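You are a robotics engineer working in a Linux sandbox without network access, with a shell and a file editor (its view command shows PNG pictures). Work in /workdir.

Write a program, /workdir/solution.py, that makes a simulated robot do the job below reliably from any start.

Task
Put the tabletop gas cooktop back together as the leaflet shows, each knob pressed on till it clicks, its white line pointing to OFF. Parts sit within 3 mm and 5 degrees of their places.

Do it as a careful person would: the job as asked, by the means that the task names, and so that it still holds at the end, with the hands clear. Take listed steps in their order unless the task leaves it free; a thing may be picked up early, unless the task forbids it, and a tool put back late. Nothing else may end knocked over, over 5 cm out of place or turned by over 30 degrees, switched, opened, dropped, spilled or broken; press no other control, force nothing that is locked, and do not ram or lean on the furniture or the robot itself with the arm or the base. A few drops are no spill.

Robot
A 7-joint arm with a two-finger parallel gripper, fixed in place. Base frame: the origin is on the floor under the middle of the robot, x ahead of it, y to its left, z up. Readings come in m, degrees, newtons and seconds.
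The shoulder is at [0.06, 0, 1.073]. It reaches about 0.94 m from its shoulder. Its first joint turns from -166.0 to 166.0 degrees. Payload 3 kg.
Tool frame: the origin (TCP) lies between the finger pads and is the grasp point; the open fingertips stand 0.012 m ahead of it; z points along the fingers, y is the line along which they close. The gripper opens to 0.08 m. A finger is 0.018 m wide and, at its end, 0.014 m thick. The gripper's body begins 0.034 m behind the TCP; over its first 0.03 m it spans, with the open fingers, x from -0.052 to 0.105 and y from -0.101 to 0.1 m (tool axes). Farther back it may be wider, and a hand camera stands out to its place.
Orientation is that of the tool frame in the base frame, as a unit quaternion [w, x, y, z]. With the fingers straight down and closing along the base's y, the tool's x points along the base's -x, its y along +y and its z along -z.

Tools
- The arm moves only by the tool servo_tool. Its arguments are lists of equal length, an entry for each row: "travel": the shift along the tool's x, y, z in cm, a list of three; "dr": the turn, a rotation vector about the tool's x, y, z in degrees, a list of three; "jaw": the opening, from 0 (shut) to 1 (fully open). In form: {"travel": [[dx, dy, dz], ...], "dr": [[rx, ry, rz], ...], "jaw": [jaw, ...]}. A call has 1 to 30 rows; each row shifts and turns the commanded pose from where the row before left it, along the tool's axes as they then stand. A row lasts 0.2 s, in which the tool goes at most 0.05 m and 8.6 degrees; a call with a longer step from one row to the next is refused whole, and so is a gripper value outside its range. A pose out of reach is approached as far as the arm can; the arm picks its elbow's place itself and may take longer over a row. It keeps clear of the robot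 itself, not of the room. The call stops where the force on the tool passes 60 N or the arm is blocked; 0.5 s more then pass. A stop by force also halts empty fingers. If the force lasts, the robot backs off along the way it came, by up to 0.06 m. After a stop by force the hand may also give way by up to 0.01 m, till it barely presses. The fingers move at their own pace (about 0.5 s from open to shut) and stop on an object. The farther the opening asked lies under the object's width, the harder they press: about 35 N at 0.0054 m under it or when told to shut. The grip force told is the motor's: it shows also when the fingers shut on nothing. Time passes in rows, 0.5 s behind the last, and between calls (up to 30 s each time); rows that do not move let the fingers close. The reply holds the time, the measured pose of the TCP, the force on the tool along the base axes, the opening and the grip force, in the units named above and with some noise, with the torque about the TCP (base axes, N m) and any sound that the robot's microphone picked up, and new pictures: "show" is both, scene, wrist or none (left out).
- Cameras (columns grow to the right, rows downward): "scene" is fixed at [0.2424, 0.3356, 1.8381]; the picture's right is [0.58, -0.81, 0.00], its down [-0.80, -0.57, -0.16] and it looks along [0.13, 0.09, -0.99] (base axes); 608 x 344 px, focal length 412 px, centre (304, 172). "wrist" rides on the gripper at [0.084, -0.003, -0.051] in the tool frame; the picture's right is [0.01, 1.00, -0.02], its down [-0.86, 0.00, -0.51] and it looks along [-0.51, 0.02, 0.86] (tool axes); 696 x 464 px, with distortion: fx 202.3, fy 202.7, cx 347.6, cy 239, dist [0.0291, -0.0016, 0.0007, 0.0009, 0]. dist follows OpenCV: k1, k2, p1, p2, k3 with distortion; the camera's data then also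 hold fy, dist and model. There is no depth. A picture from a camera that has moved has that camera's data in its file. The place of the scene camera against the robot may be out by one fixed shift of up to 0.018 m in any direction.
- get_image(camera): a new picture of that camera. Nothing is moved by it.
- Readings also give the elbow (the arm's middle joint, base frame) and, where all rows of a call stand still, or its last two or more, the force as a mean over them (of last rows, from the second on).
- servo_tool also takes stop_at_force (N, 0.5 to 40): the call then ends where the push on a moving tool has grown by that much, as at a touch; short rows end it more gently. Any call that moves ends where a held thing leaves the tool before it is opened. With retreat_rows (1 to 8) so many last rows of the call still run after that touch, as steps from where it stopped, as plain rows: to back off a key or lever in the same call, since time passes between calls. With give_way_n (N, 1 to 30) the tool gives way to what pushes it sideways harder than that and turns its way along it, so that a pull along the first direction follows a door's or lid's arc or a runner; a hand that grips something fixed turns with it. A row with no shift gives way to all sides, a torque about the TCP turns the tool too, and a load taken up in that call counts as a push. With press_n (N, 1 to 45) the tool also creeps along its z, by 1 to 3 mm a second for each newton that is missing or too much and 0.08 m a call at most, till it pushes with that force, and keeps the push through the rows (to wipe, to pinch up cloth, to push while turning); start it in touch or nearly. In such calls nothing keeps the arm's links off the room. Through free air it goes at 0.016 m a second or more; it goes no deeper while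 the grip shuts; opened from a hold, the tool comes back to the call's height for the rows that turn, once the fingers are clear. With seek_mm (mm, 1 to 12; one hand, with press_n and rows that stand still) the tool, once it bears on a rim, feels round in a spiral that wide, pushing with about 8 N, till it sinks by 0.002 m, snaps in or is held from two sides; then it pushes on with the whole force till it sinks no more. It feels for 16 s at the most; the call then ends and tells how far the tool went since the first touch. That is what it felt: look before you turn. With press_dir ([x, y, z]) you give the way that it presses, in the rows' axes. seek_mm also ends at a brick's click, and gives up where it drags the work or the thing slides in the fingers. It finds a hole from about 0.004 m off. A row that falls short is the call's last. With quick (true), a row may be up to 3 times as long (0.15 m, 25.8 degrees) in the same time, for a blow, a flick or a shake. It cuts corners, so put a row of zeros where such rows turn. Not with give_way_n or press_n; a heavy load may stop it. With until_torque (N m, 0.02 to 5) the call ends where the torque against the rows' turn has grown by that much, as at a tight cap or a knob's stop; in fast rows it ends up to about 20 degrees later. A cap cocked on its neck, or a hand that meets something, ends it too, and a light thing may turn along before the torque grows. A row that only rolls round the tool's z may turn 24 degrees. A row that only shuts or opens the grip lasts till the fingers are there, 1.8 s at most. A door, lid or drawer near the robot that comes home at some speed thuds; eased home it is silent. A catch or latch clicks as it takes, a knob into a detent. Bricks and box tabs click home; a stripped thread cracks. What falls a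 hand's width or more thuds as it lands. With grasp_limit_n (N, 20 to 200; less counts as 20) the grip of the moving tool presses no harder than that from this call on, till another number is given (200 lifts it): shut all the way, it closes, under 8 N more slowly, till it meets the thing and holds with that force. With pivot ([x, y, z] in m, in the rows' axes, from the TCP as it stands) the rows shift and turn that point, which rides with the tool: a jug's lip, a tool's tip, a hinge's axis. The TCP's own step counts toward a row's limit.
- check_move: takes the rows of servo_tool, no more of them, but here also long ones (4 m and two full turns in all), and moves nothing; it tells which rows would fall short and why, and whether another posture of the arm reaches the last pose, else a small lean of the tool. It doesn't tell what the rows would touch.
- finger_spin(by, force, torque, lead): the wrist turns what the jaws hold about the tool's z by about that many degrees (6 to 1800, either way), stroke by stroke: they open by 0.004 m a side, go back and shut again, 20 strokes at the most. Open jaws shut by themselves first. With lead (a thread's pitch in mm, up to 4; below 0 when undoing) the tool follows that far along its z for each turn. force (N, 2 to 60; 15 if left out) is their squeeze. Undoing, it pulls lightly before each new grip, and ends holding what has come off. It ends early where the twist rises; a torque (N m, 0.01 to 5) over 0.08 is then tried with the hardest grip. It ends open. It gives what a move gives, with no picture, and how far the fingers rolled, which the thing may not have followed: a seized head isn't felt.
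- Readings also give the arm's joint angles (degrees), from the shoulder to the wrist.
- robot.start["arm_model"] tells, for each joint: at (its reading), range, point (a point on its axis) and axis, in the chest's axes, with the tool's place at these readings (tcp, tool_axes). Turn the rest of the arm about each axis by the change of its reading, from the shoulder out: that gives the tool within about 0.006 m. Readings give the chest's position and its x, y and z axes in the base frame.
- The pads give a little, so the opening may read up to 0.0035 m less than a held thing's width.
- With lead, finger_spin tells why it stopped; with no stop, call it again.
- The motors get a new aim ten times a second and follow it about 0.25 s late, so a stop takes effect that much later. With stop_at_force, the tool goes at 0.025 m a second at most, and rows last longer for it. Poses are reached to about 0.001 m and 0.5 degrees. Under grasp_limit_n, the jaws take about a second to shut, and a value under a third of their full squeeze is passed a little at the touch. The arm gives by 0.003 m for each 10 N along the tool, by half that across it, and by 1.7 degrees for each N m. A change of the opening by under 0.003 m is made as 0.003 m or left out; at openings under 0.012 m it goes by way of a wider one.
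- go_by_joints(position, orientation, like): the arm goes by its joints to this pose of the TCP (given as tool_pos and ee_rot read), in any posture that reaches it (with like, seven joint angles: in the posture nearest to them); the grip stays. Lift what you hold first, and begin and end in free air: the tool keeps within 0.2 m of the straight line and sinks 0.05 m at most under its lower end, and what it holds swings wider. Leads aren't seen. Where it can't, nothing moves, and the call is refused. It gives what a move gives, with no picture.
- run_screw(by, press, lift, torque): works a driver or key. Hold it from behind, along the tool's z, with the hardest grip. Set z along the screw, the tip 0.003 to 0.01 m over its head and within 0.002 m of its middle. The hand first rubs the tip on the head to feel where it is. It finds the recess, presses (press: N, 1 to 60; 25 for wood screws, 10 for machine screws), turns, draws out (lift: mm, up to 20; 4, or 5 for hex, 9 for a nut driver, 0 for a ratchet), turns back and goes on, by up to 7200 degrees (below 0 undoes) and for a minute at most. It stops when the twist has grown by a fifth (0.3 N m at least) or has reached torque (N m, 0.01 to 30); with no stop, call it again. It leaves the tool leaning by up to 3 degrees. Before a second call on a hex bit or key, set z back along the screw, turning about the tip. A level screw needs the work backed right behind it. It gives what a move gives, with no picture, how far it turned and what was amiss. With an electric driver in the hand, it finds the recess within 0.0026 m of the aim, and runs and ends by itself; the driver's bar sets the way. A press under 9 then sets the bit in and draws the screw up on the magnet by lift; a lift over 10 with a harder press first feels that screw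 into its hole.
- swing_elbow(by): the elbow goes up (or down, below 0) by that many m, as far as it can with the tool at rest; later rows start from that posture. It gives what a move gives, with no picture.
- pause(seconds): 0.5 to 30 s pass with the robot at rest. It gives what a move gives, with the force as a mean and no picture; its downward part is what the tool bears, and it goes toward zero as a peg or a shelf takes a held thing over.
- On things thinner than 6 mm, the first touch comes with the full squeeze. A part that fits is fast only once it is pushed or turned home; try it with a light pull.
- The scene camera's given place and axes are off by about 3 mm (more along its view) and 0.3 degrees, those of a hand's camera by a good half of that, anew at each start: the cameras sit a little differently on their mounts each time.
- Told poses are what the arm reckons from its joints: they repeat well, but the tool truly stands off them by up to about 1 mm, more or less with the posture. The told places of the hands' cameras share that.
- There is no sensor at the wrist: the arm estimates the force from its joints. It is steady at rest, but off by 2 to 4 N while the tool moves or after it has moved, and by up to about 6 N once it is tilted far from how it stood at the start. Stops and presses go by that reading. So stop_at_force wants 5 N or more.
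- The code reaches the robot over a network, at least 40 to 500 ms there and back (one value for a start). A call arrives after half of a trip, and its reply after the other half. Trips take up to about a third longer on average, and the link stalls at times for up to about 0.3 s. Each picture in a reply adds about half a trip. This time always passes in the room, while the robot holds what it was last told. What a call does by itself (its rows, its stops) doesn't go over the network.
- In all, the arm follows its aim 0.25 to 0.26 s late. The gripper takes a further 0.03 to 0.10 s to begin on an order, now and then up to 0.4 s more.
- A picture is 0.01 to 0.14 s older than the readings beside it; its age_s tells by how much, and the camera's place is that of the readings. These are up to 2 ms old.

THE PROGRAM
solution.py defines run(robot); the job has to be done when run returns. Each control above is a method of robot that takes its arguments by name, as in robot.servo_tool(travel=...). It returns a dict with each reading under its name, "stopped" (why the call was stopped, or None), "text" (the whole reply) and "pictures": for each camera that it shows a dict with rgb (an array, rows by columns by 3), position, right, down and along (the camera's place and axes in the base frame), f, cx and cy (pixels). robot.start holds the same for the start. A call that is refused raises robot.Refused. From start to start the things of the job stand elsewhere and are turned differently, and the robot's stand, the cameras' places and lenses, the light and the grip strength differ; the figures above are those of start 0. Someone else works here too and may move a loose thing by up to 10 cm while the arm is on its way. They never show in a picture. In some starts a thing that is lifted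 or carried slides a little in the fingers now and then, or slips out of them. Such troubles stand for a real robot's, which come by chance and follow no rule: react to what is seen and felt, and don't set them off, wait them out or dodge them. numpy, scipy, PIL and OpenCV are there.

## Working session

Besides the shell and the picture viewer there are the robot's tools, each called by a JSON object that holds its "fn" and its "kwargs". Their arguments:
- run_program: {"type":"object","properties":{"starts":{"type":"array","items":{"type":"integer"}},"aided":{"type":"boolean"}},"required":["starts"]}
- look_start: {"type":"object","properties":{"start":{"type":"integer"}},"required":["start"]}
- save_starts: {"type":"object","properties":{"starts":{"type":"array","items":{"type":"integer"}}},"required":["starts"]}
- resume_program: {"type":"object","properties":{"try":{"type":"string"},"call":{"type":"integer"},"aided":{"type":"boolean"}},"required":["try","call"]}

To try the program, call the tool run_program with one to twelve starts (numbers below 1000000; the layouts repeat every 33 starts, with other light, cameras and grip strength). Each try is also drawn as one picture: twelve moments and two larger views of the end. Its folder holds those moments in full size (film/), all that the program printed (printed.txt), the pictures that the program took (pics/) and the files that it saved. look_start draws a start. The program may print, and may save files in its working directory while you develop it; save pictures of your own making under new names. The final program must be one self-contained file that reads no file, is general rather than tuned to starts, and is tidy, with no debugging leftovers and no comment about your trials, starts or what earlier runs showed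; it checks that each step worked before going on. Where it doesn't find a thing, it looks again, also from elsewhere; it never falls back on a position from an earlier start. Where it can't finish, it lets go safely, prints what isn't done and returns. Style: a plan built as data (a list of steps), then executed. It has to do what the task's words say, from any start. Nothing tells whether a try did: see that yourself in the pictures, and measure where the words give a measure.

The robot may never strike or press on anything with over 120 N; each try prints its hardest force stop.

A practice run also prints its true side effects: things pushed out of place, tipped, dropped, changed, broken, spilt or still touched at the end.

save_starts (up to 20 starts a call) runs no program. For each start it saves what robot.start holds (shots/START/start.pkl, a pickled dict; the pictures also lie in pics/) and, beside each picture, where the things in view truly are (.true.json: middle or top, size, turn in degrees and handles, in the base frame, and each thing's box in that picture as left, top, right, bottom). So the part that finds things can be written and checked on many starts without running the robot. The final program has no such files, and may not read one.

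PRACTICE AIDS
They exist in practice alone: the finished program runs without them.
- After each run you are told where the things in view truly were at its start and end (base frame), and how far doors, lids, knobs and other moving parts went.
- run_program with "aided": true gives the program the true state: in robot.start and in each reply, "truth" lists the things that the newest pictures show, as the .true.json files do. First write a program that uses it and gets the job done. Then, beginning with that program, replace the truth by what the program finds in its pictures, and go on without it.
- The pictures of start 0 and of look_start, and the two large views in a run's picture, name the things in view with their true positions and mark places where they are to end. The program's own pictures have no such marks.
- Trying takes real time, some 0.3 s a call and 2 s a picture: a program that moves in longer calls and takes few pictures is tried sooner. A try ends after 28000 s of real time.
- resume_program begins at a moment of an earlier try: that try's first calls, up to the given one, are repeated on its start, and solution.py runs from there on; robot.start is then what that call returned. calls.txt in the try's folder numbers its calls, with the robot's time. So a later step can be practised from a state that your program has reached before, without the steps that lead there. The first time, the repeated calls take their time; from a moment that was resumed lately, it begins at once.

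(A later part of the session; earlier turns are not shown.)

```bash
cd /workdir && wc -l src/*.py dev/harness.py && cat src/a_geometry.py
```

```text
  306 src/a_geometry.py
  267 src/b_vision.py
  157 src/c_world.py
  144 src/d_arm.py
  644 src/e_job.py
  129 dev/harness.py
 1647 total
"""Puts the tabletop gas cooktop together in the order of its leaflet.

Every part is found by fitting its shape to the edges in the hand camera's pictures: where it
lies, how it sits in the fingers, and how it stands once it is put down.
Lengths are in mm, angles in degrees, and poses are 4 x 4 matrices in the base frame.
"""
import functools
import itertools
import re
from dataclasses import dataclass

import cv2
import numpy as np
from scipy.spatial.transform import Rotation


# ---------------------------------------------------------------------------- poses

UP = np.array([0.0, 0.0, 1.0])


def unit(v):
    return v / np.maximum(np.linalg.norm(v, axis=-1, keepdims=True), 1e-12)


def wrap(angle, low=-180.0):
    return (angle - low) % 360.0 + low


def direction(angle):
    return np.array([np.cos(np.radians(angle)), np.sin(np.radians(angle)), 0.0])


def bearing(v):
    return float(np.degrees(np.arctan2(v[1], v[0])))


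def rotation(vector):
    return cv2.Rodrigues(np.radians(np.asarray(vector, float)))[0]


def rotation_vector(matrix):
    return Rotation.from_matrix(matrix[:3, :3]).as_rotvec(degrees=True)


def frame(place=(0, 0, 0), yaw=0.0, tilt=(0, 0, 0)):
    pose = np.eye(4)
    pose[:3, :3] = rotation((0, 0, yaw)) @ rotation(tilt)
    pose[:3, 3] = place
    return pose


def inverse(pose):
    return np.linalg.inv(pose)


def apply(pose, points):
    return np.asarray(points, float) @ pose[:3, :3].T + pose[:3, 3]


def shifted(pose, by):
    return frame(by) @ pose


def turned(pose, vector, about):
    """The pose turned by a rotation vector about a point."""
    return frame(about, tilt=vector) @ shifted(pose, -np.asarray(about))


def lean(pose):
    """How far the pose's z is from upright."""
    return float(np.degrees(np.arccos(np.clip(pose[2, 2], -1, 1))))


def gap(a, b):
    return float(np.linalg.norm(a[:3, 3] - b[:3, 3]))


def angle_between(a, b):
    return float(np.linalg.norm(rotation_vector(inverse(a) @ b)))


def grid(*axes):
    return np.stack(np.meshgrid(*axes, indexing="ij"), -1).reshape(-1, len(axes)).astype(float)


# ---------------------------------------------------------------------------- shapes
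# An edge sample is a row: point, tangent, the normals of its two faces, the way out of the
# body, whether it shows also inside the outline, and the sign of the step in brightness.

def edge_rows(point, tangent, first, second, crease=False, sign=0, out=None):
    out = unit(first + second) if out is None else out
    columns = [np.broadcast_to(c, point.shape) for c in (point, tangent, first, second, out)]
    return np.hstack(columns + [np.tile([float(crease), sign], (len(point), 1))])


def along(a, b, spacing):
    count = max(1, round(np.linalg.norm(b - a) / spacing))
    return a + (b - a) * ((np.arange(count) + 0.5) / count)[:, None]


class Section:
    """A counter-clockwise polygon that tells quickly which points it holds."""

    def __init__(self, corners):
        self.corners = np.array(corners, float)
        sides = np.roll(self.corners, -1, 0) - self.corners
        self.normals = unit(sides[:, ::-1] * (1, -1))
        self.low = self.corners.min(0) - 1
        self.cells = np.zeros((np.ptp(self.corners, axis=0) * 4 + 9).astype(int)[::-1], np.uint8)
        cv2.fillPoly(self.cells, [np.round((self.corners - self.low) * 4).astype(np.int32)], 1)

    def holds(self, a, b):
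        rows, columns = self.cells.shape
        i = np.clip((b - self.low[1]) * 4 + 0.5, 0, rows - 1).astype(np.intp)
        j = np.clip((a - self.low[0]) * 4 + 0.5, 0, columns - 1).astype(np.intp)
        return self.cells[i, j] > 0


class Round:
    """A solid of revolution with a (radius, height) profile."""

    def __init__(self, profile, creases=(), sign=1, spacing=3.0):
        self.section = Section(profile)
        normals, rows = self.section.normals, []
        for i, (radius, height) in enumerate(self.section.corners):
            if radius > 0:
                count = int(np.clip(2 * np.pi * radius / spacing, 12, 96))
                out = np.array([direction(a) for a in np.arange(count) * 360 / count])
                faces = [out * n[0] + UP * n[1] for n in (normals[i - 1], normals[i])]
                rows.append(edge_rows(out * radius + UP * height, np.cross(UP, out),
                                      *faces, i in creases, sign))
        self.edges = np.vstack(rows)

    def holds(self, points):
        return self.section.holds(np.hypot(points[..., 0], points[..., 1]), points[..., 2])


class Slab:
    """An upright plate with bevelled edges and an (along, height) profile."""

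    def __init__(self, profile, thickness, bevel, yaw=0.0, sign=1, spacing=3.0):
        self.section, self.axes = Section(profile), rotation((0, 0, yaw))
        self.half = thickness / 2 - bevel / 2
        ahead, across = self.axes[:, 0], self.axes[:, 1]
        corners, normals = (v[:, :1] * ahead + v[:, 1:] * UP
                            for v in (self.section.corners, self.section.normals))
        mitre = normals + np.roll(normals, 1, 0)
        inset = corners - bevel * mitre / (mitre * normals).sum(1, keepdims=True)
        inner, rows = thickness / 2 - bevel, []
        for i, normal in enumerate(normals):
            j = (i + 1) % len(corners)
            tangent = unit(corners[j] - corners[i])
            for side in (across, -across):
                slope = unit(normal + side)
                rows.append(edge_rows(along(corners[i], corners[j], spacing) + side * inner,
                                      tangent, normal, slope, sign=sign))
                rows.append(edge_rows(along(inset[i], inset[j], spacing) + side * thickness / 2,
                                      tangent, slope, side, sign=sign))
            rows.append(edge_rows(corners[i] + along(-across * inner, across * inner, spacing),
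                                  across, normals[i - 1], normal, sign=sign))
        self.edges = np.vstack(rows)

    def holds(self, points):
        p = points @ self.axes
        return (np.abs(p[..., 1]) < self.half) & self.section.holds(p[..., 0], p[..., 2])


class Stripe:
    """A white rectangle painted on a level face."""

    def __init__(self, x, y, height):
        corners = np.array([(x[0], y[0], height), (x[1], y[0], height),
                            (x[1], y[1], height), (x[0], y[1], height)], float)
        self.edges = np.vstack([
            edge_rows(along(a, b, 1.5), unit(b - a), UP, UP, True, -1, np.cross(unit(b - a), UP))
            for a, b in zip(corners, np.roll(corners, -1, 0))])

    def holds(self, points):
        return np.zeros(points.shape[:-1], bool)


class Shape:
    """A rigid body made of solids. It looks the same again after `period` degrees (0: round)."""

    def __init__(self, kind, solids, period=0, colour="black"):
        self.kind, self.solids, self.period, self.colour = kind, solids, period, colour
        self.edges = np.vstack([s.edges for s in solids])
        points = self.edges[:, :3]
        self.radius = float(np.hypot(points[:, 0], points[:, 1]).max())
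        self.height = float(points[:, 2].max())
        self.middle = UP * (self.height + points[:, 2].min()) / 2
        self.extent = float(np.linalg.norm(points - self.middle, axis=1).max())
        cells = grid(*[np.arange(a + 0.5, b, 1.9) for a, b in zip(points.min(0), points.max(0))])
        self.cloud = np.vstack([points, cells[self.holds(cells)]])

    def holds(self, points):
        return np.any([s.holds(points) for s in self.solids], 0)

    def blocks(self, starts, ways):
        """Which rays meet the body."""
        offset = self.middle - starts
        nearest = (offset * ways).sum(1)
        chord = self.extent ** 2 - (offset ** 2).sum(1) + nearest ** 2
        met = np.zeros(len(starts), bool)
        near = np.flatnonzero((chord > 0) & (nearest + np.sqrt(np.abs(chord)) > 0))
        if len(near):
            half = np.sqrt(chord[near])
            depths = np.linspace(np.maximum(nearest[near] - half, 0), nearest[near] + half,
                                 int(np.clip(self.extent, 24, 64)), axis=1)
            met[near] = self.holds(starts[near, None] + ways[near, None] * depths[..., None]).any(1)
        return met


class Assembly:
    """Shapes that move as one with the cooktop, as (shape, pose) pairs in its frame."""
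    colour, middle = "steel", np.zeros(3)

    def __init__(self, members):
        self.members, edges = members, []
        for shape, pose in members:
            rows = shape.edges.copy()
            rows[:, :15] = (rows[:, :15].reshape(-1, 5, 3) @ pose[:3, :3].T).reshape(-1, 15)
            rows[:, :3] += pose[:3, 3]
            edges.append(rows[(rows[:, 2] > MIRRORED) | (shape.kind == "fitting")])
        self.kind, self.edges = "fitting", np.vstack(edges)

    def blocks(self, starts, ways):
        return np.any([shape.blocks(apply(inverse(pose), starts), ways @ pose[:3, :3])
                       for shape, pose in self.members], 0)


def drip_bowl(outer, hole):
    return Shape("bowl", [Round([
        (hole + 1.1, 0), (outer - 0.7, 0), (outer, 0.7), (outer, 17.3), (outer - 0.8, 18.1),
        (outer - 3, 18.1), (outer - 3, 3), (hole + 3, 3), (hole + 3, 8), (hole, 8), (hole, 1.1)], spacing=4)])


def burner_head(outer):
    return Shape("head", [Round([
        (outer - 16.4, 0), (outer - 12, 0), (outer - 12, 8.3), (outer, 8.3), (outer, 20),
        (outer - 5.05, 20), (outer - 6.6, 18.5), (outer - 6.6, 13), (outer - 16.4, 13)],
        creases=(4, 5, 6, 8), sign=0)], colour="brass")


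def burner_cap(outer):
    return Shape("cap", [Round([
        (0, 0), (outer - 8.5, 0), (outer - 8.5, 5.8), (outer, 5.8), (outer, 13.6), (outer - 2, 15.1),
        (0, 15.9)], spacing=2)], colour="dark")


def pan_support(outer, tip):
    inner = outer - 7.2
    ring = Round([(inner + 1.6, 0), (outer, 0), (outer, 12.2), (outer - 0.8, 13),
                  (inner + 0.8, 13), (inner, 12.2), (inner, 1.6)], spacing=4)
    prong = [(inner + 1.3, 11), (outer, 11), (outer, 48.4), (outer - 3.6, 52), (tip + 1, 52),
             (tip, 51), (tip, 45.4), (outer - 8.8, 40.1)]
    return Shape("support", [ring] + [Slab(prong, 7.1, 0.7, yaw, spacing=5)
                                      for yaw in (45, 135, 225, 315)], period=90)


def control_knob():
    skirt = Round([(0, 0), (16.9, 0), (17.3, 0.4), (16.5, 9.3), (14.9, 11.1), (0, 11.1)], spacing=2)
    bar = Slab([(-15.8, 8), (15.8, 8), (15.8, 24.3), (13.9, 26.2), (-13.9, 26.2), (-15.8, 24.3)],
               12.9, 1.9, 90, spacing=2)
    return Shape("knob", [skirt, bar, Stripe((-1.35, 1.35), (1.9, 14.65), 26.6)], period=360)


def burner_cup(outer):
    return Shape("fitting", [Round([
        (outer - 8.7, 0), (outer, 0), (outer, 14.6), (outer - 1.4, 16.2), (outer - 7.4, 16.2),
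        (outer - 8.7, 14.6)], creases=(2, 3, 4, 5), sign=0, spacing=4)], colour="steel")


# The cooktop's frame: origin in the middle of its plate, x to the right, y to the back (OFF).
LARGE_BURNER, SMALL_BURNER = (-105, 30), (115, 30)
LEFT_STEM, RIGHT_STEM = (-45, -88), (45, -88)
PLATE = np.array([210.0, 120.0])                    # half sizes
BOARD, BOARD_MIDDLE = np.array([450.0, 175.0]), np.array([0.0, -42.0])
BOARD_LEVEL, TABLE_LEVEL = -50.0, -58.0
MIRRORED = 5.0      # up to this height, what stands on the plate runs on into its mirror image

HOUSING = Shape("fitting", [Slab([(-210, -3.5), (210, -3.5), (210, -3), (207, 0), (-207, 0),
                                  (-210, -3)], 236, 0.1, sign=0, spacing=12)], colour="steel")
COLLAR = Shape("fitting", [Round([(0, 0), (11.55, 0), (11.55, 2), (0, 2)], spacing=1.5)])
STEM = Shape("fitting", [Round([(0, 2), (3, 2), (3, 12.5), (1.8, 15), (0, 15)], sign=0)], colour="steel")
FITTINGS = Assembly([(shape, frame((*at, 0))) for shape, at in [
    (burner_cup(26.9), LARGE_BURNER), (burner_cup(19.9), SMALL_BURNER),
    *itertools.product((COLLAR, STEM), (LEFT_STEM, RIGHT_STEM))]])
LARGE_BOWL, SMALL_BOWL = drip_bowl(63.9, 28.1), drip_bowl(53.9, 21.1)
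LARGE_HEAD, SMALL_HEAD = burner_head(28.55), burner_head(21.55)
LARGE_CAP, SMALL_CAP = burner_cap(29), burner_cap(22)
LARGE_SUPPORT, SMALL_SUPPORT = pan_support(72.5, 25.1), pan_support(62.5, 18.1)
KNOB = control_knob()


def hand_boxes(opening):
    """The fingers, the gripper's body and its camera, as (low, high) corners in the tool frame."""
    w = opening / 2
    finger = [((-9, w, -6), (9, w + 14.5, 12)), ((-9.5, w + 6, -14), (9.5, w + 21, -6)),
              ((-11, w + 7, -34), (11, w + 27, -14))]
    other = [((a[0], -b[1], a[2]), (b[0], -a[1], b[2])) for a, b in finger]
    body = [((-24, -101, -64), (24, 101, -34)), ((-52, -101, -90), (45, 101, -48)),
            ((24, -22, -90), (105, 22, -34))]
    return np.array(finger + other + body, float)
```

```bash
cd /workdir && cat src/b_vision.py src/c_world.py
```

```text
# ---------------------------------------------------------------------------- seeing

GAMMA = 2.2     # an edge lies where the light, not the picture's value, changes fastest


class View:
    """A picture with its camera and, for the hand camera, the hand that is in the way."""

    def __init__(self, picture, tool=None, opening=80.0, correction=np.eye(4)):
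        u, _, vt = np.linalg.svd(np.array([picture[k] for k in ("right", "down", "along")]).T)
        self.told = frame(np.array(picture["position"]) * 1000)
        self.told[:3, :3] = u @ vt
        self.camera = self.told @ correction
        self.focal = np.array([picture["f"], picture.get("fy", picture["f"])])
        self.centre = np.array([picture["cx"], picture["cy"]])
        self.distortion = picture.get("dist", np.zeros(5))
        light = np.asarray(picture["rgb"], np.float32) ** GAMMA
        self.image = cv2.GaussianBlur(light, (0, 0), 0.6) ** (1 / GAMMA)
        self.tool, self.opening = tool, opening

    @property
    def eye(self):
        return self.camera[:3, 3]

    def project(self, points):
        q = (points - self.eye) @ self.camera[:3, :3]
        depth = np.maximum(q[..., 2], 1e-3)
        x, y = q[..., 0] / depth, q[..., 1] / depth
        k1, k2, p1, p2, k3 = self.distortion
        r2 = np.minimum(x * x + y * y, 6.0)
        gain = 1 + r2 * (k1 + r2 * (k2 + r2 * k3))
        return np.stack([x * gain + 2 * p1 * x * y + p2 * (r2 + 2 * x * x),
                         y * gain + 2 * p2 * x * y + p1 * (r2 + 2 * y * y)], -1) * self.focal + self.centre

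    def sample(self, pixels):
        """Colours at a two-dimensional array of pixels."""
        return cv2.remap(self.image, np.clip(pixels, -1e4, 1e4).astype(np.float32), None,
                         cv2.INTER_LINEAR, borderMode=cv2.BORDER_REPLICATE)

    def shows(self, points, margin=2.5):
        """Which points are in the picture and neither behind nor before the hand."""
        pixels = self.project(points)
        seen = ((pixels > 4) & (pixels < np.array(self.image.shape[1::-1]) - 5)).all(-1)
        if self.tool is not None:
            to_tool = inverse(self.tool)
            eye = apply(to_tool, self.eye)
            ways = apply(to_tool, points) - eye + 1e-9
            for low, high in hand_boxes(self.opening)[:7]:
                a, b = (low - margin - eye) / ways, (high + margin - eye) / ways
                seen &= np.minimum(a, b).max(-1) > np.maximum(a, b).min(-1)
        return seen

    def pixel_size(self, point):
        return float(np.linalg.norm(point - self.eye) / self.focal[0])

    def plan(self, pose, half, cell):
        """The picture as seen from straight above on the pose's xy plane, and where it is valid."""
        xs, ys = (np.arange(-h, h + cell / 2, cell) for h in half)
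        points = apply(pose, grid(xs, ys, [0])).reshape(len(xs), len(ys), 3)
        return points, self.sample(self.project(points)), self.shows(points)


@dataclass
class Trace:
    """The edges of a body that a view should show."""
    rows: np.ndarray        # the edge samples, in the body's frame
    signs: np.ndarray       # +1 where it is brighter outside, -1 inside, 0 either
    share: float            # the part of the edges that nothing else hides

    def pixels(self, view, pose):
        """Points in the room, their pixels and the edges' outward normals in the picture."""
        points = apply(pose, self.rows[:, :3])
        pixels = view.project(points)
        tangents, outs = (view.project(points + self.rows[:, k:k + 3] @ pose[:3, :3].T * 0.1) - pixels
                          for k in (3, 12))
        normals = unit(tangents)[:, ::-1] * (1, -1)
        return points, pixels, normals * np.where((normals * outs).sum(1) < 0, -1, 1)[:, None]


def trace(shape, pose, view, others=(), most=None):
    """The visible edges of a shape; `others` are (shape, pose) pairs that may hide or back it."""
    rows = shape.edges
    eye = apply(inverse(pose), view.eye)
    ways = unit(eye - rows[:, :3])
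    first, second = (rows[:, 6:9] * ways).sum(1), (rows[:, 9:12] * ways).sum(1)
    keep = np.flatnonzero((first * second < 0) | ((rows[:, 15] > 0) & (np.minimum(first, second) > 0.05)))
    if most:
        keep = keep[::max(1, len(keep) // most)]
    rows, ways = rows[keep], ways[keep]
    starts = rows[:, :3] + unit(rows[:, 6:9] + rows[:, 9:12]) * 0.6
    beside = starts + unit(rows[:, 12:15] - ways * (rows[:, 12:15] * ways).sum(1, keepdims=True))
    keep = ~shape.blocks(starts, ways)
    backed = np.flatnonzero(keep & (rows[:, 16] > 0))
    keep[backed] = ~shape.blocks(beside[backed], -ways[backed])
    rows, outside, inside = rows[keep], apply(pose, beside[keep]), apply(pose, (3 * starts - 2 * beside)[keep])
    keep, signs, outline = view.shows(outside), rows[:, 16].copy(), rows[:, 16] > 0
    for other, other_pose in others:
        to_other = inverse(other_pose)
        starts = apply(to_other, outside)
        ways = unit(apply(to_other, view.eye) - starts)
        if other is HOUSING:
            on_plate = (np.abs(starts - ways * starts[:, 2:] / ways[:, 2:])[:, :2] < PLATE).all(1)
            keep &= ~on_plate | (starts[:, 2] > MIRRORED) | (shape.kind == "fitting")
            continue
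        keep &= ~other.blocks(starts + 2 * ways, ways)
        backed = other.blocks(starts, -ways) & outline
        signs[backed] = 0
        if shape.colour == "black" and other.colour in ("black", "dark"):
            keep &= ~backed & ~(other.blocks(apply(to_other, inside), -ways) & outline)
    return Trace(rows[keep], signs[keep], float(keep.mean()) if len(keep) else 0.0)


def step_size(step, signs):
    return np.where(signs == 0, np.linalg.norm(step, axis=-1) / np.sqrt(3), step.mean(-1) * signs)


def contrast(inside, outside, signs):
    """The step in colour across edges, relative to their brightness."""
    return step_size(outside - inside, signs) / ((inside + outside).mean(-1) / 2 + 30)


def find_edges(view, pixels, normals, signs, reach):
    """How far along each normal the clearest edge lies, and its contrast."""
    steps = np.arange(-reach - 1.25, reach + 1.3, 0.25)
    colours = view.sample(pixels[:, None] + normals[:, None] * steps[:, None])
    strength = contrast(colours[:, :-6], colours[:, 6:], signs[:, None])
    light = colours ** GAMMA
    slope = step_size(light[:, 6:] - light[:, :-6], signs[:, None])
    steps, each = steps[3:-3], np.arange(len(pixels))
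    middle = slope[:, 2:-2]
    peaks = (middle >= slope[:, 1:-3]) & (middle >= slope[:, 3:-1])
    best = np.argmax(peaks * strength[:, 2:-2] * np.exp(-0.5 * (steps[2:-2] / reach) ** 2), 1) + 2
    a, b, c = slope[each, best - 2], slope[each, best], slope[each, best + 2]
    offsets = steps[best] + 0.25 * np.clip((a - c) / np.minimum(a - 2 * b + c, -1e-6), -1, 1)
    return offsets, strength[each, best] * peaks[each, best - 2]


def edge_equations(edges, pose, view, reach, pivot):
    """Weighted rows of the misfit: its slopes by the body's and the camera's shift and turn."""
    points, pixels, normals = edges.pixels(view, pose)
    offsets, strength = find_edges(view, pixels, normals, edges.signs, reach)
    pull = np.stack([((view.project(points + axis * 0.1) - pixels) * normals).sum(1) * 10
                     for axis in np.eye(3)], 1)
    axes, degree = view.camera[:3, :3], np.radians(1)
    slopes = np.hstack([pull, np.cross(points - pivot, pull) * degree,
                        -pull @ axes, -np.cross(points - view.eye, pull) @ axes * degree])
    weights = np.clip((strength - 0.03) / 0.15, 0, 1) * min(1.0, 80 / len(points)) / 0.4 ** 2
    return slopes, offsets, weights


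def fit(shapes, guess, views, spread, others=(), axes=np.eye(3), pivot=None, prior=None,
        reaches=(5, 4, 3, 2, 1.5, 1.5), camera_spread=None):
    """The pose at which the shapes' edges lie best on those in the views.

    `spread` tells how far it may lie from `prior`, in shifts and turns along `axes`.
    With `camera_spread` the views' common camera error is solved for too, and applied to them.
    """
    pose, prior = guess, guess if prior is None else prior
    pivot = apply(inverse(prior), apply(prior, shapes[0].middle) if pivot is None else pivot)
    to_axes = np.kron(np.eye(2), axes.T)
    stiffness = np.zeros((12, 12))
    stiffness[:6, :6] = to_axes.T @ np.diag(1 / np.square(spread)) @ to_axes
    stiffness[6:, 6:] = np.diag(1 / np.square(camera_spread or [1e-4] * 6))
    for turn, reach in enumerate(reaches):
        if turn % 2 == 0:
            traces = [(trace(s, pose, v, others), v) for v in views for s in shapes]
            traces = [(t, v) for t, v in traces if len(t.rows) > 3]
        if not traces:
            break
        centre = apply(pose, pivot)
        slopes, offsets, weights = map(np.concatenate, zip(*[
            edge_equations(t, pose, v, reach, centre) for t, v in traces]))
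        correction = inverse(views[0].told) @ views[0].camera if camera_spread else np.eye(4)
        so_far = np.r_[centre - apply(prior, pivot), rotation_vector(pose @ inverse(prior)),
                       correction[:3, 3], rotation_vector(correction)]
        step = np.zeros(12)
        for scale in np.array([1.0, 0.5, 0.3, 0.25]) * reach:
            weighted = slopes.T * weights / (1 + ((offsets - slopes @ step) / scale) ** 2) ** 2
            step = np.linalg.solve(weighted @ slopes + stiffness, weighted @ offsets - stiffness @ so_far)
        pose = shifted(turned(pose, step[3:6], centre), step[:3])
        if camera_spread:
            for view in views:
                view.camera = view.camera @ frame(step[6:9], tilt=step[9:])
    return pose


def agreement(shape, pose, views, others=()):
    """The part of the shape's visible edges that the views bear out; 0 if too few are visible."""
    hits, share = [], 0.0
    for view in views:
        edges = trace(shape, pose, view, others)
        if len(edges.rows) > 8:
            _, pixels, normals = edges.pixels(view, pose)
            offsets, strength = find_edges(view, pixels, normals, edges.signs, 1.5)
            needed = np.where(edges.signs > 0, 0.2, 0.07)
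            hits.append(np.clip(2 - np.abs(offsets) / 0.6, 0, 1) * np.clip(strength / needed, 0, 1) ** 2)
            share += edges.share
    return float(np.concatenate(hits).mean() * min(1.0, share / 0.35)) if hits else 0.0


def best_starts(shape, poses, shifts, view, cell, others=(), count=3):
    """Of the poses, each moved by each shift, the few whose edges show most contrast."""
    found = []
    for pose in poses:
        edges = trace(shape, pose, view, others, most=110)
        if len(edges.rows) < 8:
            continue
        points, _, normals = edges.pixels(view, pose)
        pixels = view.project(points + shifts[:, None])
        across = normals * max(1.2, 0.7 * cell / view.pixel_size(pose[:3, 3]))
        steps = contrast(view.sample(pixels - across), view.sample(pixels + across), edges.signs)
        scores = np.clip(steps / np.where(edges.signs > 0, 0.7, 0.35), -0.5, 1).mean(1)
        found.append((scores.max() * min(1.0, edges.share / 0.35), shifted(pose, shifts[scores.argmax()])))
    return [pose for _, pose in sorted(found, key=lambda f: -f[0])[:count]]


def peaks(score, count, apart):
    """Indices of the highest separate maxima of a map."""
    top = (score >= cv2.dilate(score, np.ones((apart, apart), np.uint8))) & (score > 0)
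    found = np.argwhere(top)
    return [tuple(i) for i in found[np.argsort(-score[top])[:count]]]


def cooktop_guesses(view, centre, levels):
    """Poses at which a bare metal rectangle of the plate's size is surrounded by wood."""
    cell, found = 6.0, []
    a, b = (PLATE / cell).astype(int)
    for level in levels:
        points, colours, valid = view.plan(frame((*centre[:2], level)), (900, 900), cell)
        wood = np.clip((colours[..., 0] - colours[..., 2]) / (colours.sum(-1) + 30) / 0.15, 0, 1)
        layers = np.dstack([wood, np.minimum(colours.mean(-1) / 70, 1)]) * valid[..., None]
        layers = np.dstack([layers[..., 0], layers[..., 1] * (1 - layers[..., 0])]).astype(np.float32)
        middle = (np.array(wood.shape) - 1) / 2
        for yaw in range(0, 180, 4):
            warp = cv2.getRotationMatrix2D(tuple(middle), -yaw, 1)
            wood, metal = cv2.split(cv2.warpAffine(layers, warp, valid.shape))
            ends, sides = (cv2.blur(wood - metal, size) for size in ((2 * b, 3), (3, 2 * a)))
            score = 2 * cv2.blur(metal, (2 * b, 2 * a))
            for sign in (-1, 1):
                score += (np.roll(ends, sign * (a + 2), 0) - np.roll(ends, sign * (a - 2), 0)) / 2
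                score += (np.roll(sides, sign * (b + 2), 1) - np.roll(sides, sign * (b - 2), 1)) / 4
            for index in peaks(score, 2, 15):
                pose = frame((*centre[:2], level), yaw) @ frame((*(index - middle) * cell, 0))
                found.append((score[index], pose))
    guesses = []
    for _, pose in sorted(found, key=lambda f: -f[0]):
        if all(gap(pose, g) > 45 for g in guesses):
            guesses.append(pose)
    return [g @ frame(yaw=flip) for g in guesses[:4] for flip in (0, 180)]


LEVEL = (20, 20, 10, 0.01, 0.01, 10)        # spread of a pose that is known to be level


def find_cooktop(view, centre, assembly, levels=(780, 800, 820)):
    """The likeliest pose of the cooktop, with the assembly on it, and how well a view agrees."""
    best = (0.0, frame(centre))
    for guess in cooktop_guesses(view, centre, levels):
        poses = [guess @ frame((0, 0, z), yaw) for z in (-12, 0, 12) for yaw in (-3, -1, 1, 3)]
        steps = np.arange(-30, 31, 3)
        for start in best_starts(assembly, poses, grid(steps, steps, [0]), view, 3, count=2):
            pose = fit([assembly, HOUSING], start, [view], LEVEL)
            score = agreement(assembly, pose, [view]) * agreement(HOUSING, pose, [view])
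            best = max(best, (np.sqrt(score), pose), key=lambda b: b[0])
    return best


# ---------------------------------------------------------------------------- the worktop

@dataclass(eq=False)
class Part:
    shape: Shape
    pose: np.ndarray
    score: float = 0.0
    fitted: object = None   # the step by which it was put in its place
    placings: int = 0       # how often it has been let go there


def ground(points):
    """The level of the bare plate, board or table under points of the cooktop's frame."""
    xy = points[..., :2]
    level = np.where((np.abs(xy - BOARD_MIDDLE) < BOARD).all(-1), BOARD_LEVEL, TABLE_LEVEL)
    return np.where((np.abs(xy) < PLATE).all(-1), 0.0, level)


def leaflet(points):
    """The height of the space behind the cooktop in which the leaflet leans."""
    height = np.clip((points[..., 1] - 145) * 3.5, 0, 320)
    return TABLE_LEVEL + height * (np.abs(points[..., 0]) < 305)


class Relief:
    """A height map of the worktop with the things on it."""
    CELL, HALF = 2.0, np.array([760.0, 460.0])
    MARGINS = (8, 5, 3, 1)

    def __init__(self, cooktop, bodies):
        self.to_cooktop = inverse(cooktop)
        xs, ys = (np.arange(-h, h + 1, self.CELL) for h in self.HALF)
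        cells = grid(xs, ys).reshape(len(xs), len(ys), 2)
        self.solid = ground(cells).astype(np.float32)
        for shape, pose in bodies:
            points = apply(self.to_cooktop @ pose, shape.cloud)
            np.maximum.at(self.solid, self.index(points), points[:, 2])
        self.core = cv2.erode(self.solid, np.ones((3, 3), np.uint8))
        heights = np.maximum(self.solid, leaflet(cells)).astype(np.float32)
        self.grown = {m: cv2.dilate(heights, cv2.getStructuringElement(cv2.MORPH_ELLIPSE, (m | 1, m | 1)))
                      + m / 2 for m in self.MARGINS}

    def index(self, points):
        cells = np.round((np.clip(points[..., :2], -self.HALF, self.HALF) + self.HALF) / self.CELL)
        return cells[..., 0].astype(int), cells[..., 1].astype(int)

    def over(self, heights, points):
        points = apply(self.to_cooktop, points)
        return float((points[..., 2] - heights[self.index(points)]).min())

    def headroom(self, points, margin=None):
        """How far the points could sink before they touch, or come within the margin."""
        return self.over(self.grown[margin] if margin else self.solid, points)

    def room(self, points):
        """The widest margin that the points keep, or 0."""
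        return next((m for m in self.MARGINS if self.headroom(points, m) > 0), 0)

    def rested(self, shape, pose):
        """The pose raised or lowered till the shape rests on, or nests in, what is there."""
        points = apply(pose, shape.cloud)
        return shifted(pose, -UP * min(self.over(self.solid, points), self.over(self.core, points), key=abs))


def darkness(colours, brass):
    """How much like the black, or the brass, parts colours are."""
    if brass:
        return np.log((colours[..., :2].mean(-1) + 25) / (colours[..., 2] + 25)) - 0.3 * np.log(colours[..., 2] + 25)
    return -np.log(colours.max(-1) + 25)


def part_spots(shape, view, cooktop, centre, half, count):
    """Places around a centre at which something of the shape's size and colour lies."""
    cell, spots = 2.5, []
    height = 8 if shape.kind == "support" else 0.7 * shape.height
    hole = {"bowl": 0.45, "support": 0.89}.get(shape.kind, 0) * shape.radius
    steps = np.arange(-36, 37) * cell
    radii = np.hypot(*np.meshgrid(steps, steps))
    body = (radii < shape.radius) & (radii >= hole)
    around = ~body & (radii < shape.radius + 11) & (radii > hole - 11)
    kernel = (body / body.sum() - around / around.sum()).astype(np.float32)
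    centre = apply(inverse(cooktop), centre)
    for level in (BOARD_LEVEL, 0):
        plane = cooktop @ frame((*centre[:2], level + height))
        points, colours, valid = view.plan(plane, np.add(half, shape.radius), cell)
        dark = darkness(colours, shape.colour == "brass")
        dark[~valid] = np.median(dark[valid]) if valid.any() else 0
        score = cv2.filter2D(dark, -1, kernel)
        local = apply(inverse(cooktop), points)
        score[((ground(local) == 0) != (level == 0)) | (leaflet(local) > 150) | (local[..., 1] < -265)] = 0
        spots += [(score[i], points[i] - UP * height) for i in peaks(score, count, 9) if score[i] > 0.1]
    return [place for _, place in sorted(spots, key=lambda s: -s[0])[:count]]


def has_colour(shape, pose, view, others):
    """Whether the inside of the shape's outline is brass or black, as the shape is."""
    rows = trace(shape, pose, view, others).rows
    rows = rows[rows[:, 16] >= 0]
    if len(rows) < 8:
        return False
    colours = view.sample(view.project(apply(pose, rows[:, :3] - 2.5 * rows[:, 12:15]))[None])[0]
    red, green, blue = np.median(colours, 0)
    if shape.colour == "brass":
        return blue < 0.62 * min(red, green) and green > 25
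    return max(red, green, blue) < 125 and min(red, green) - blue < 45


def postures(shape, tilted):
    """Ways in which the shape may lie: upright at any turn, or also leaning."""
    yaws = np.arange(0, max(shape.period, 1), 10 if shape.kind == "support" else 20)
    most = min(28.0, np.degrees(np.arcsin(min(1.0, 20 / shape.radius))))
    tilts = [np.zeros(3)]
    if tilted:
        tilts = [direction(a) * most * k for a in range(0, 360, 45) for k in (0.5, 1)]
    return [frame(tilt=t) @ frame(yaw=yaw) for t in tilts for yaw in yaws]


LYING = (8, 8, 4, 8, 8, 15)         # spread of a pose that may lean
STANDING = (8, 8, 1, 0.5, 0.5, 15)  # and of one that stands flat on a known level


def stripe_contrast(pose, views):
    """How much brighter than its sides the place of a knob's white line is."""
    points = apply(pose, grid([-3.8, 0, 3.8], [5, 8.5, 12], [26.1])).reshape(3, 3, 3)
    shades = [view.sample(view.project(points)).min(-1) for view in views]
    return float(np.mean([s[1] - (s[0] + s[2]) / 2 for s in shades]))


def refine(shape, start, views, relief, others):
    """The part that is fitted from a start, flat unless it agrees clearly better when it leans."""
    if shape is KNOB:
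        start = fit([shape], start, views, LYING, others, reaches=(4, 3, 2))
        start = max((start, start @ frame(yaw=180)), key=lambda p: stripe_contrast(p, views))
    free = fit([shape], start, views, LYING, others)
    afloat = gap(free, relief.rested(shape, free))
    best = Part(shape, free, agreement(shape, free, views, others) - 0.03 * max(0.0, afloat - 4))
    if lean(free) < 12:
        flat = relief.rested(shape, frame(free[:3, 3], bearing(free[:, 0])))
        flat = fit([shape], flat, views, STANDING, others, reaches=(3, 2, 1.5, 1.5))
        score = agreement(shape, flat, views, others)
        if score > best.score - 0.04:
            best = Part(shape, flat, score)
    if not has_colour(shape, best.pose, views[-1], others):
        best.score = 0.0
    return best


def part_at(shape, place, views, relief, others, tilted=False):
    """The best fit of the shape near a place."""
    poses = [relief.rested(shape, shifted(p, place - p[:3, :3] @ shape.middle))
             for p in postures(shape, tilted)]
    steps = np.arange(-10, 11, 2)
    starts = best_starts(shape, poses, grid(steps, steps, [0]), views[-1], 2, others, 4 if tilted else 2)
    return max((refine(shape, s, views, relief, others) for s in starts),
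               key=lambda p: p.score, default=Part(shape, frame(place)))
```

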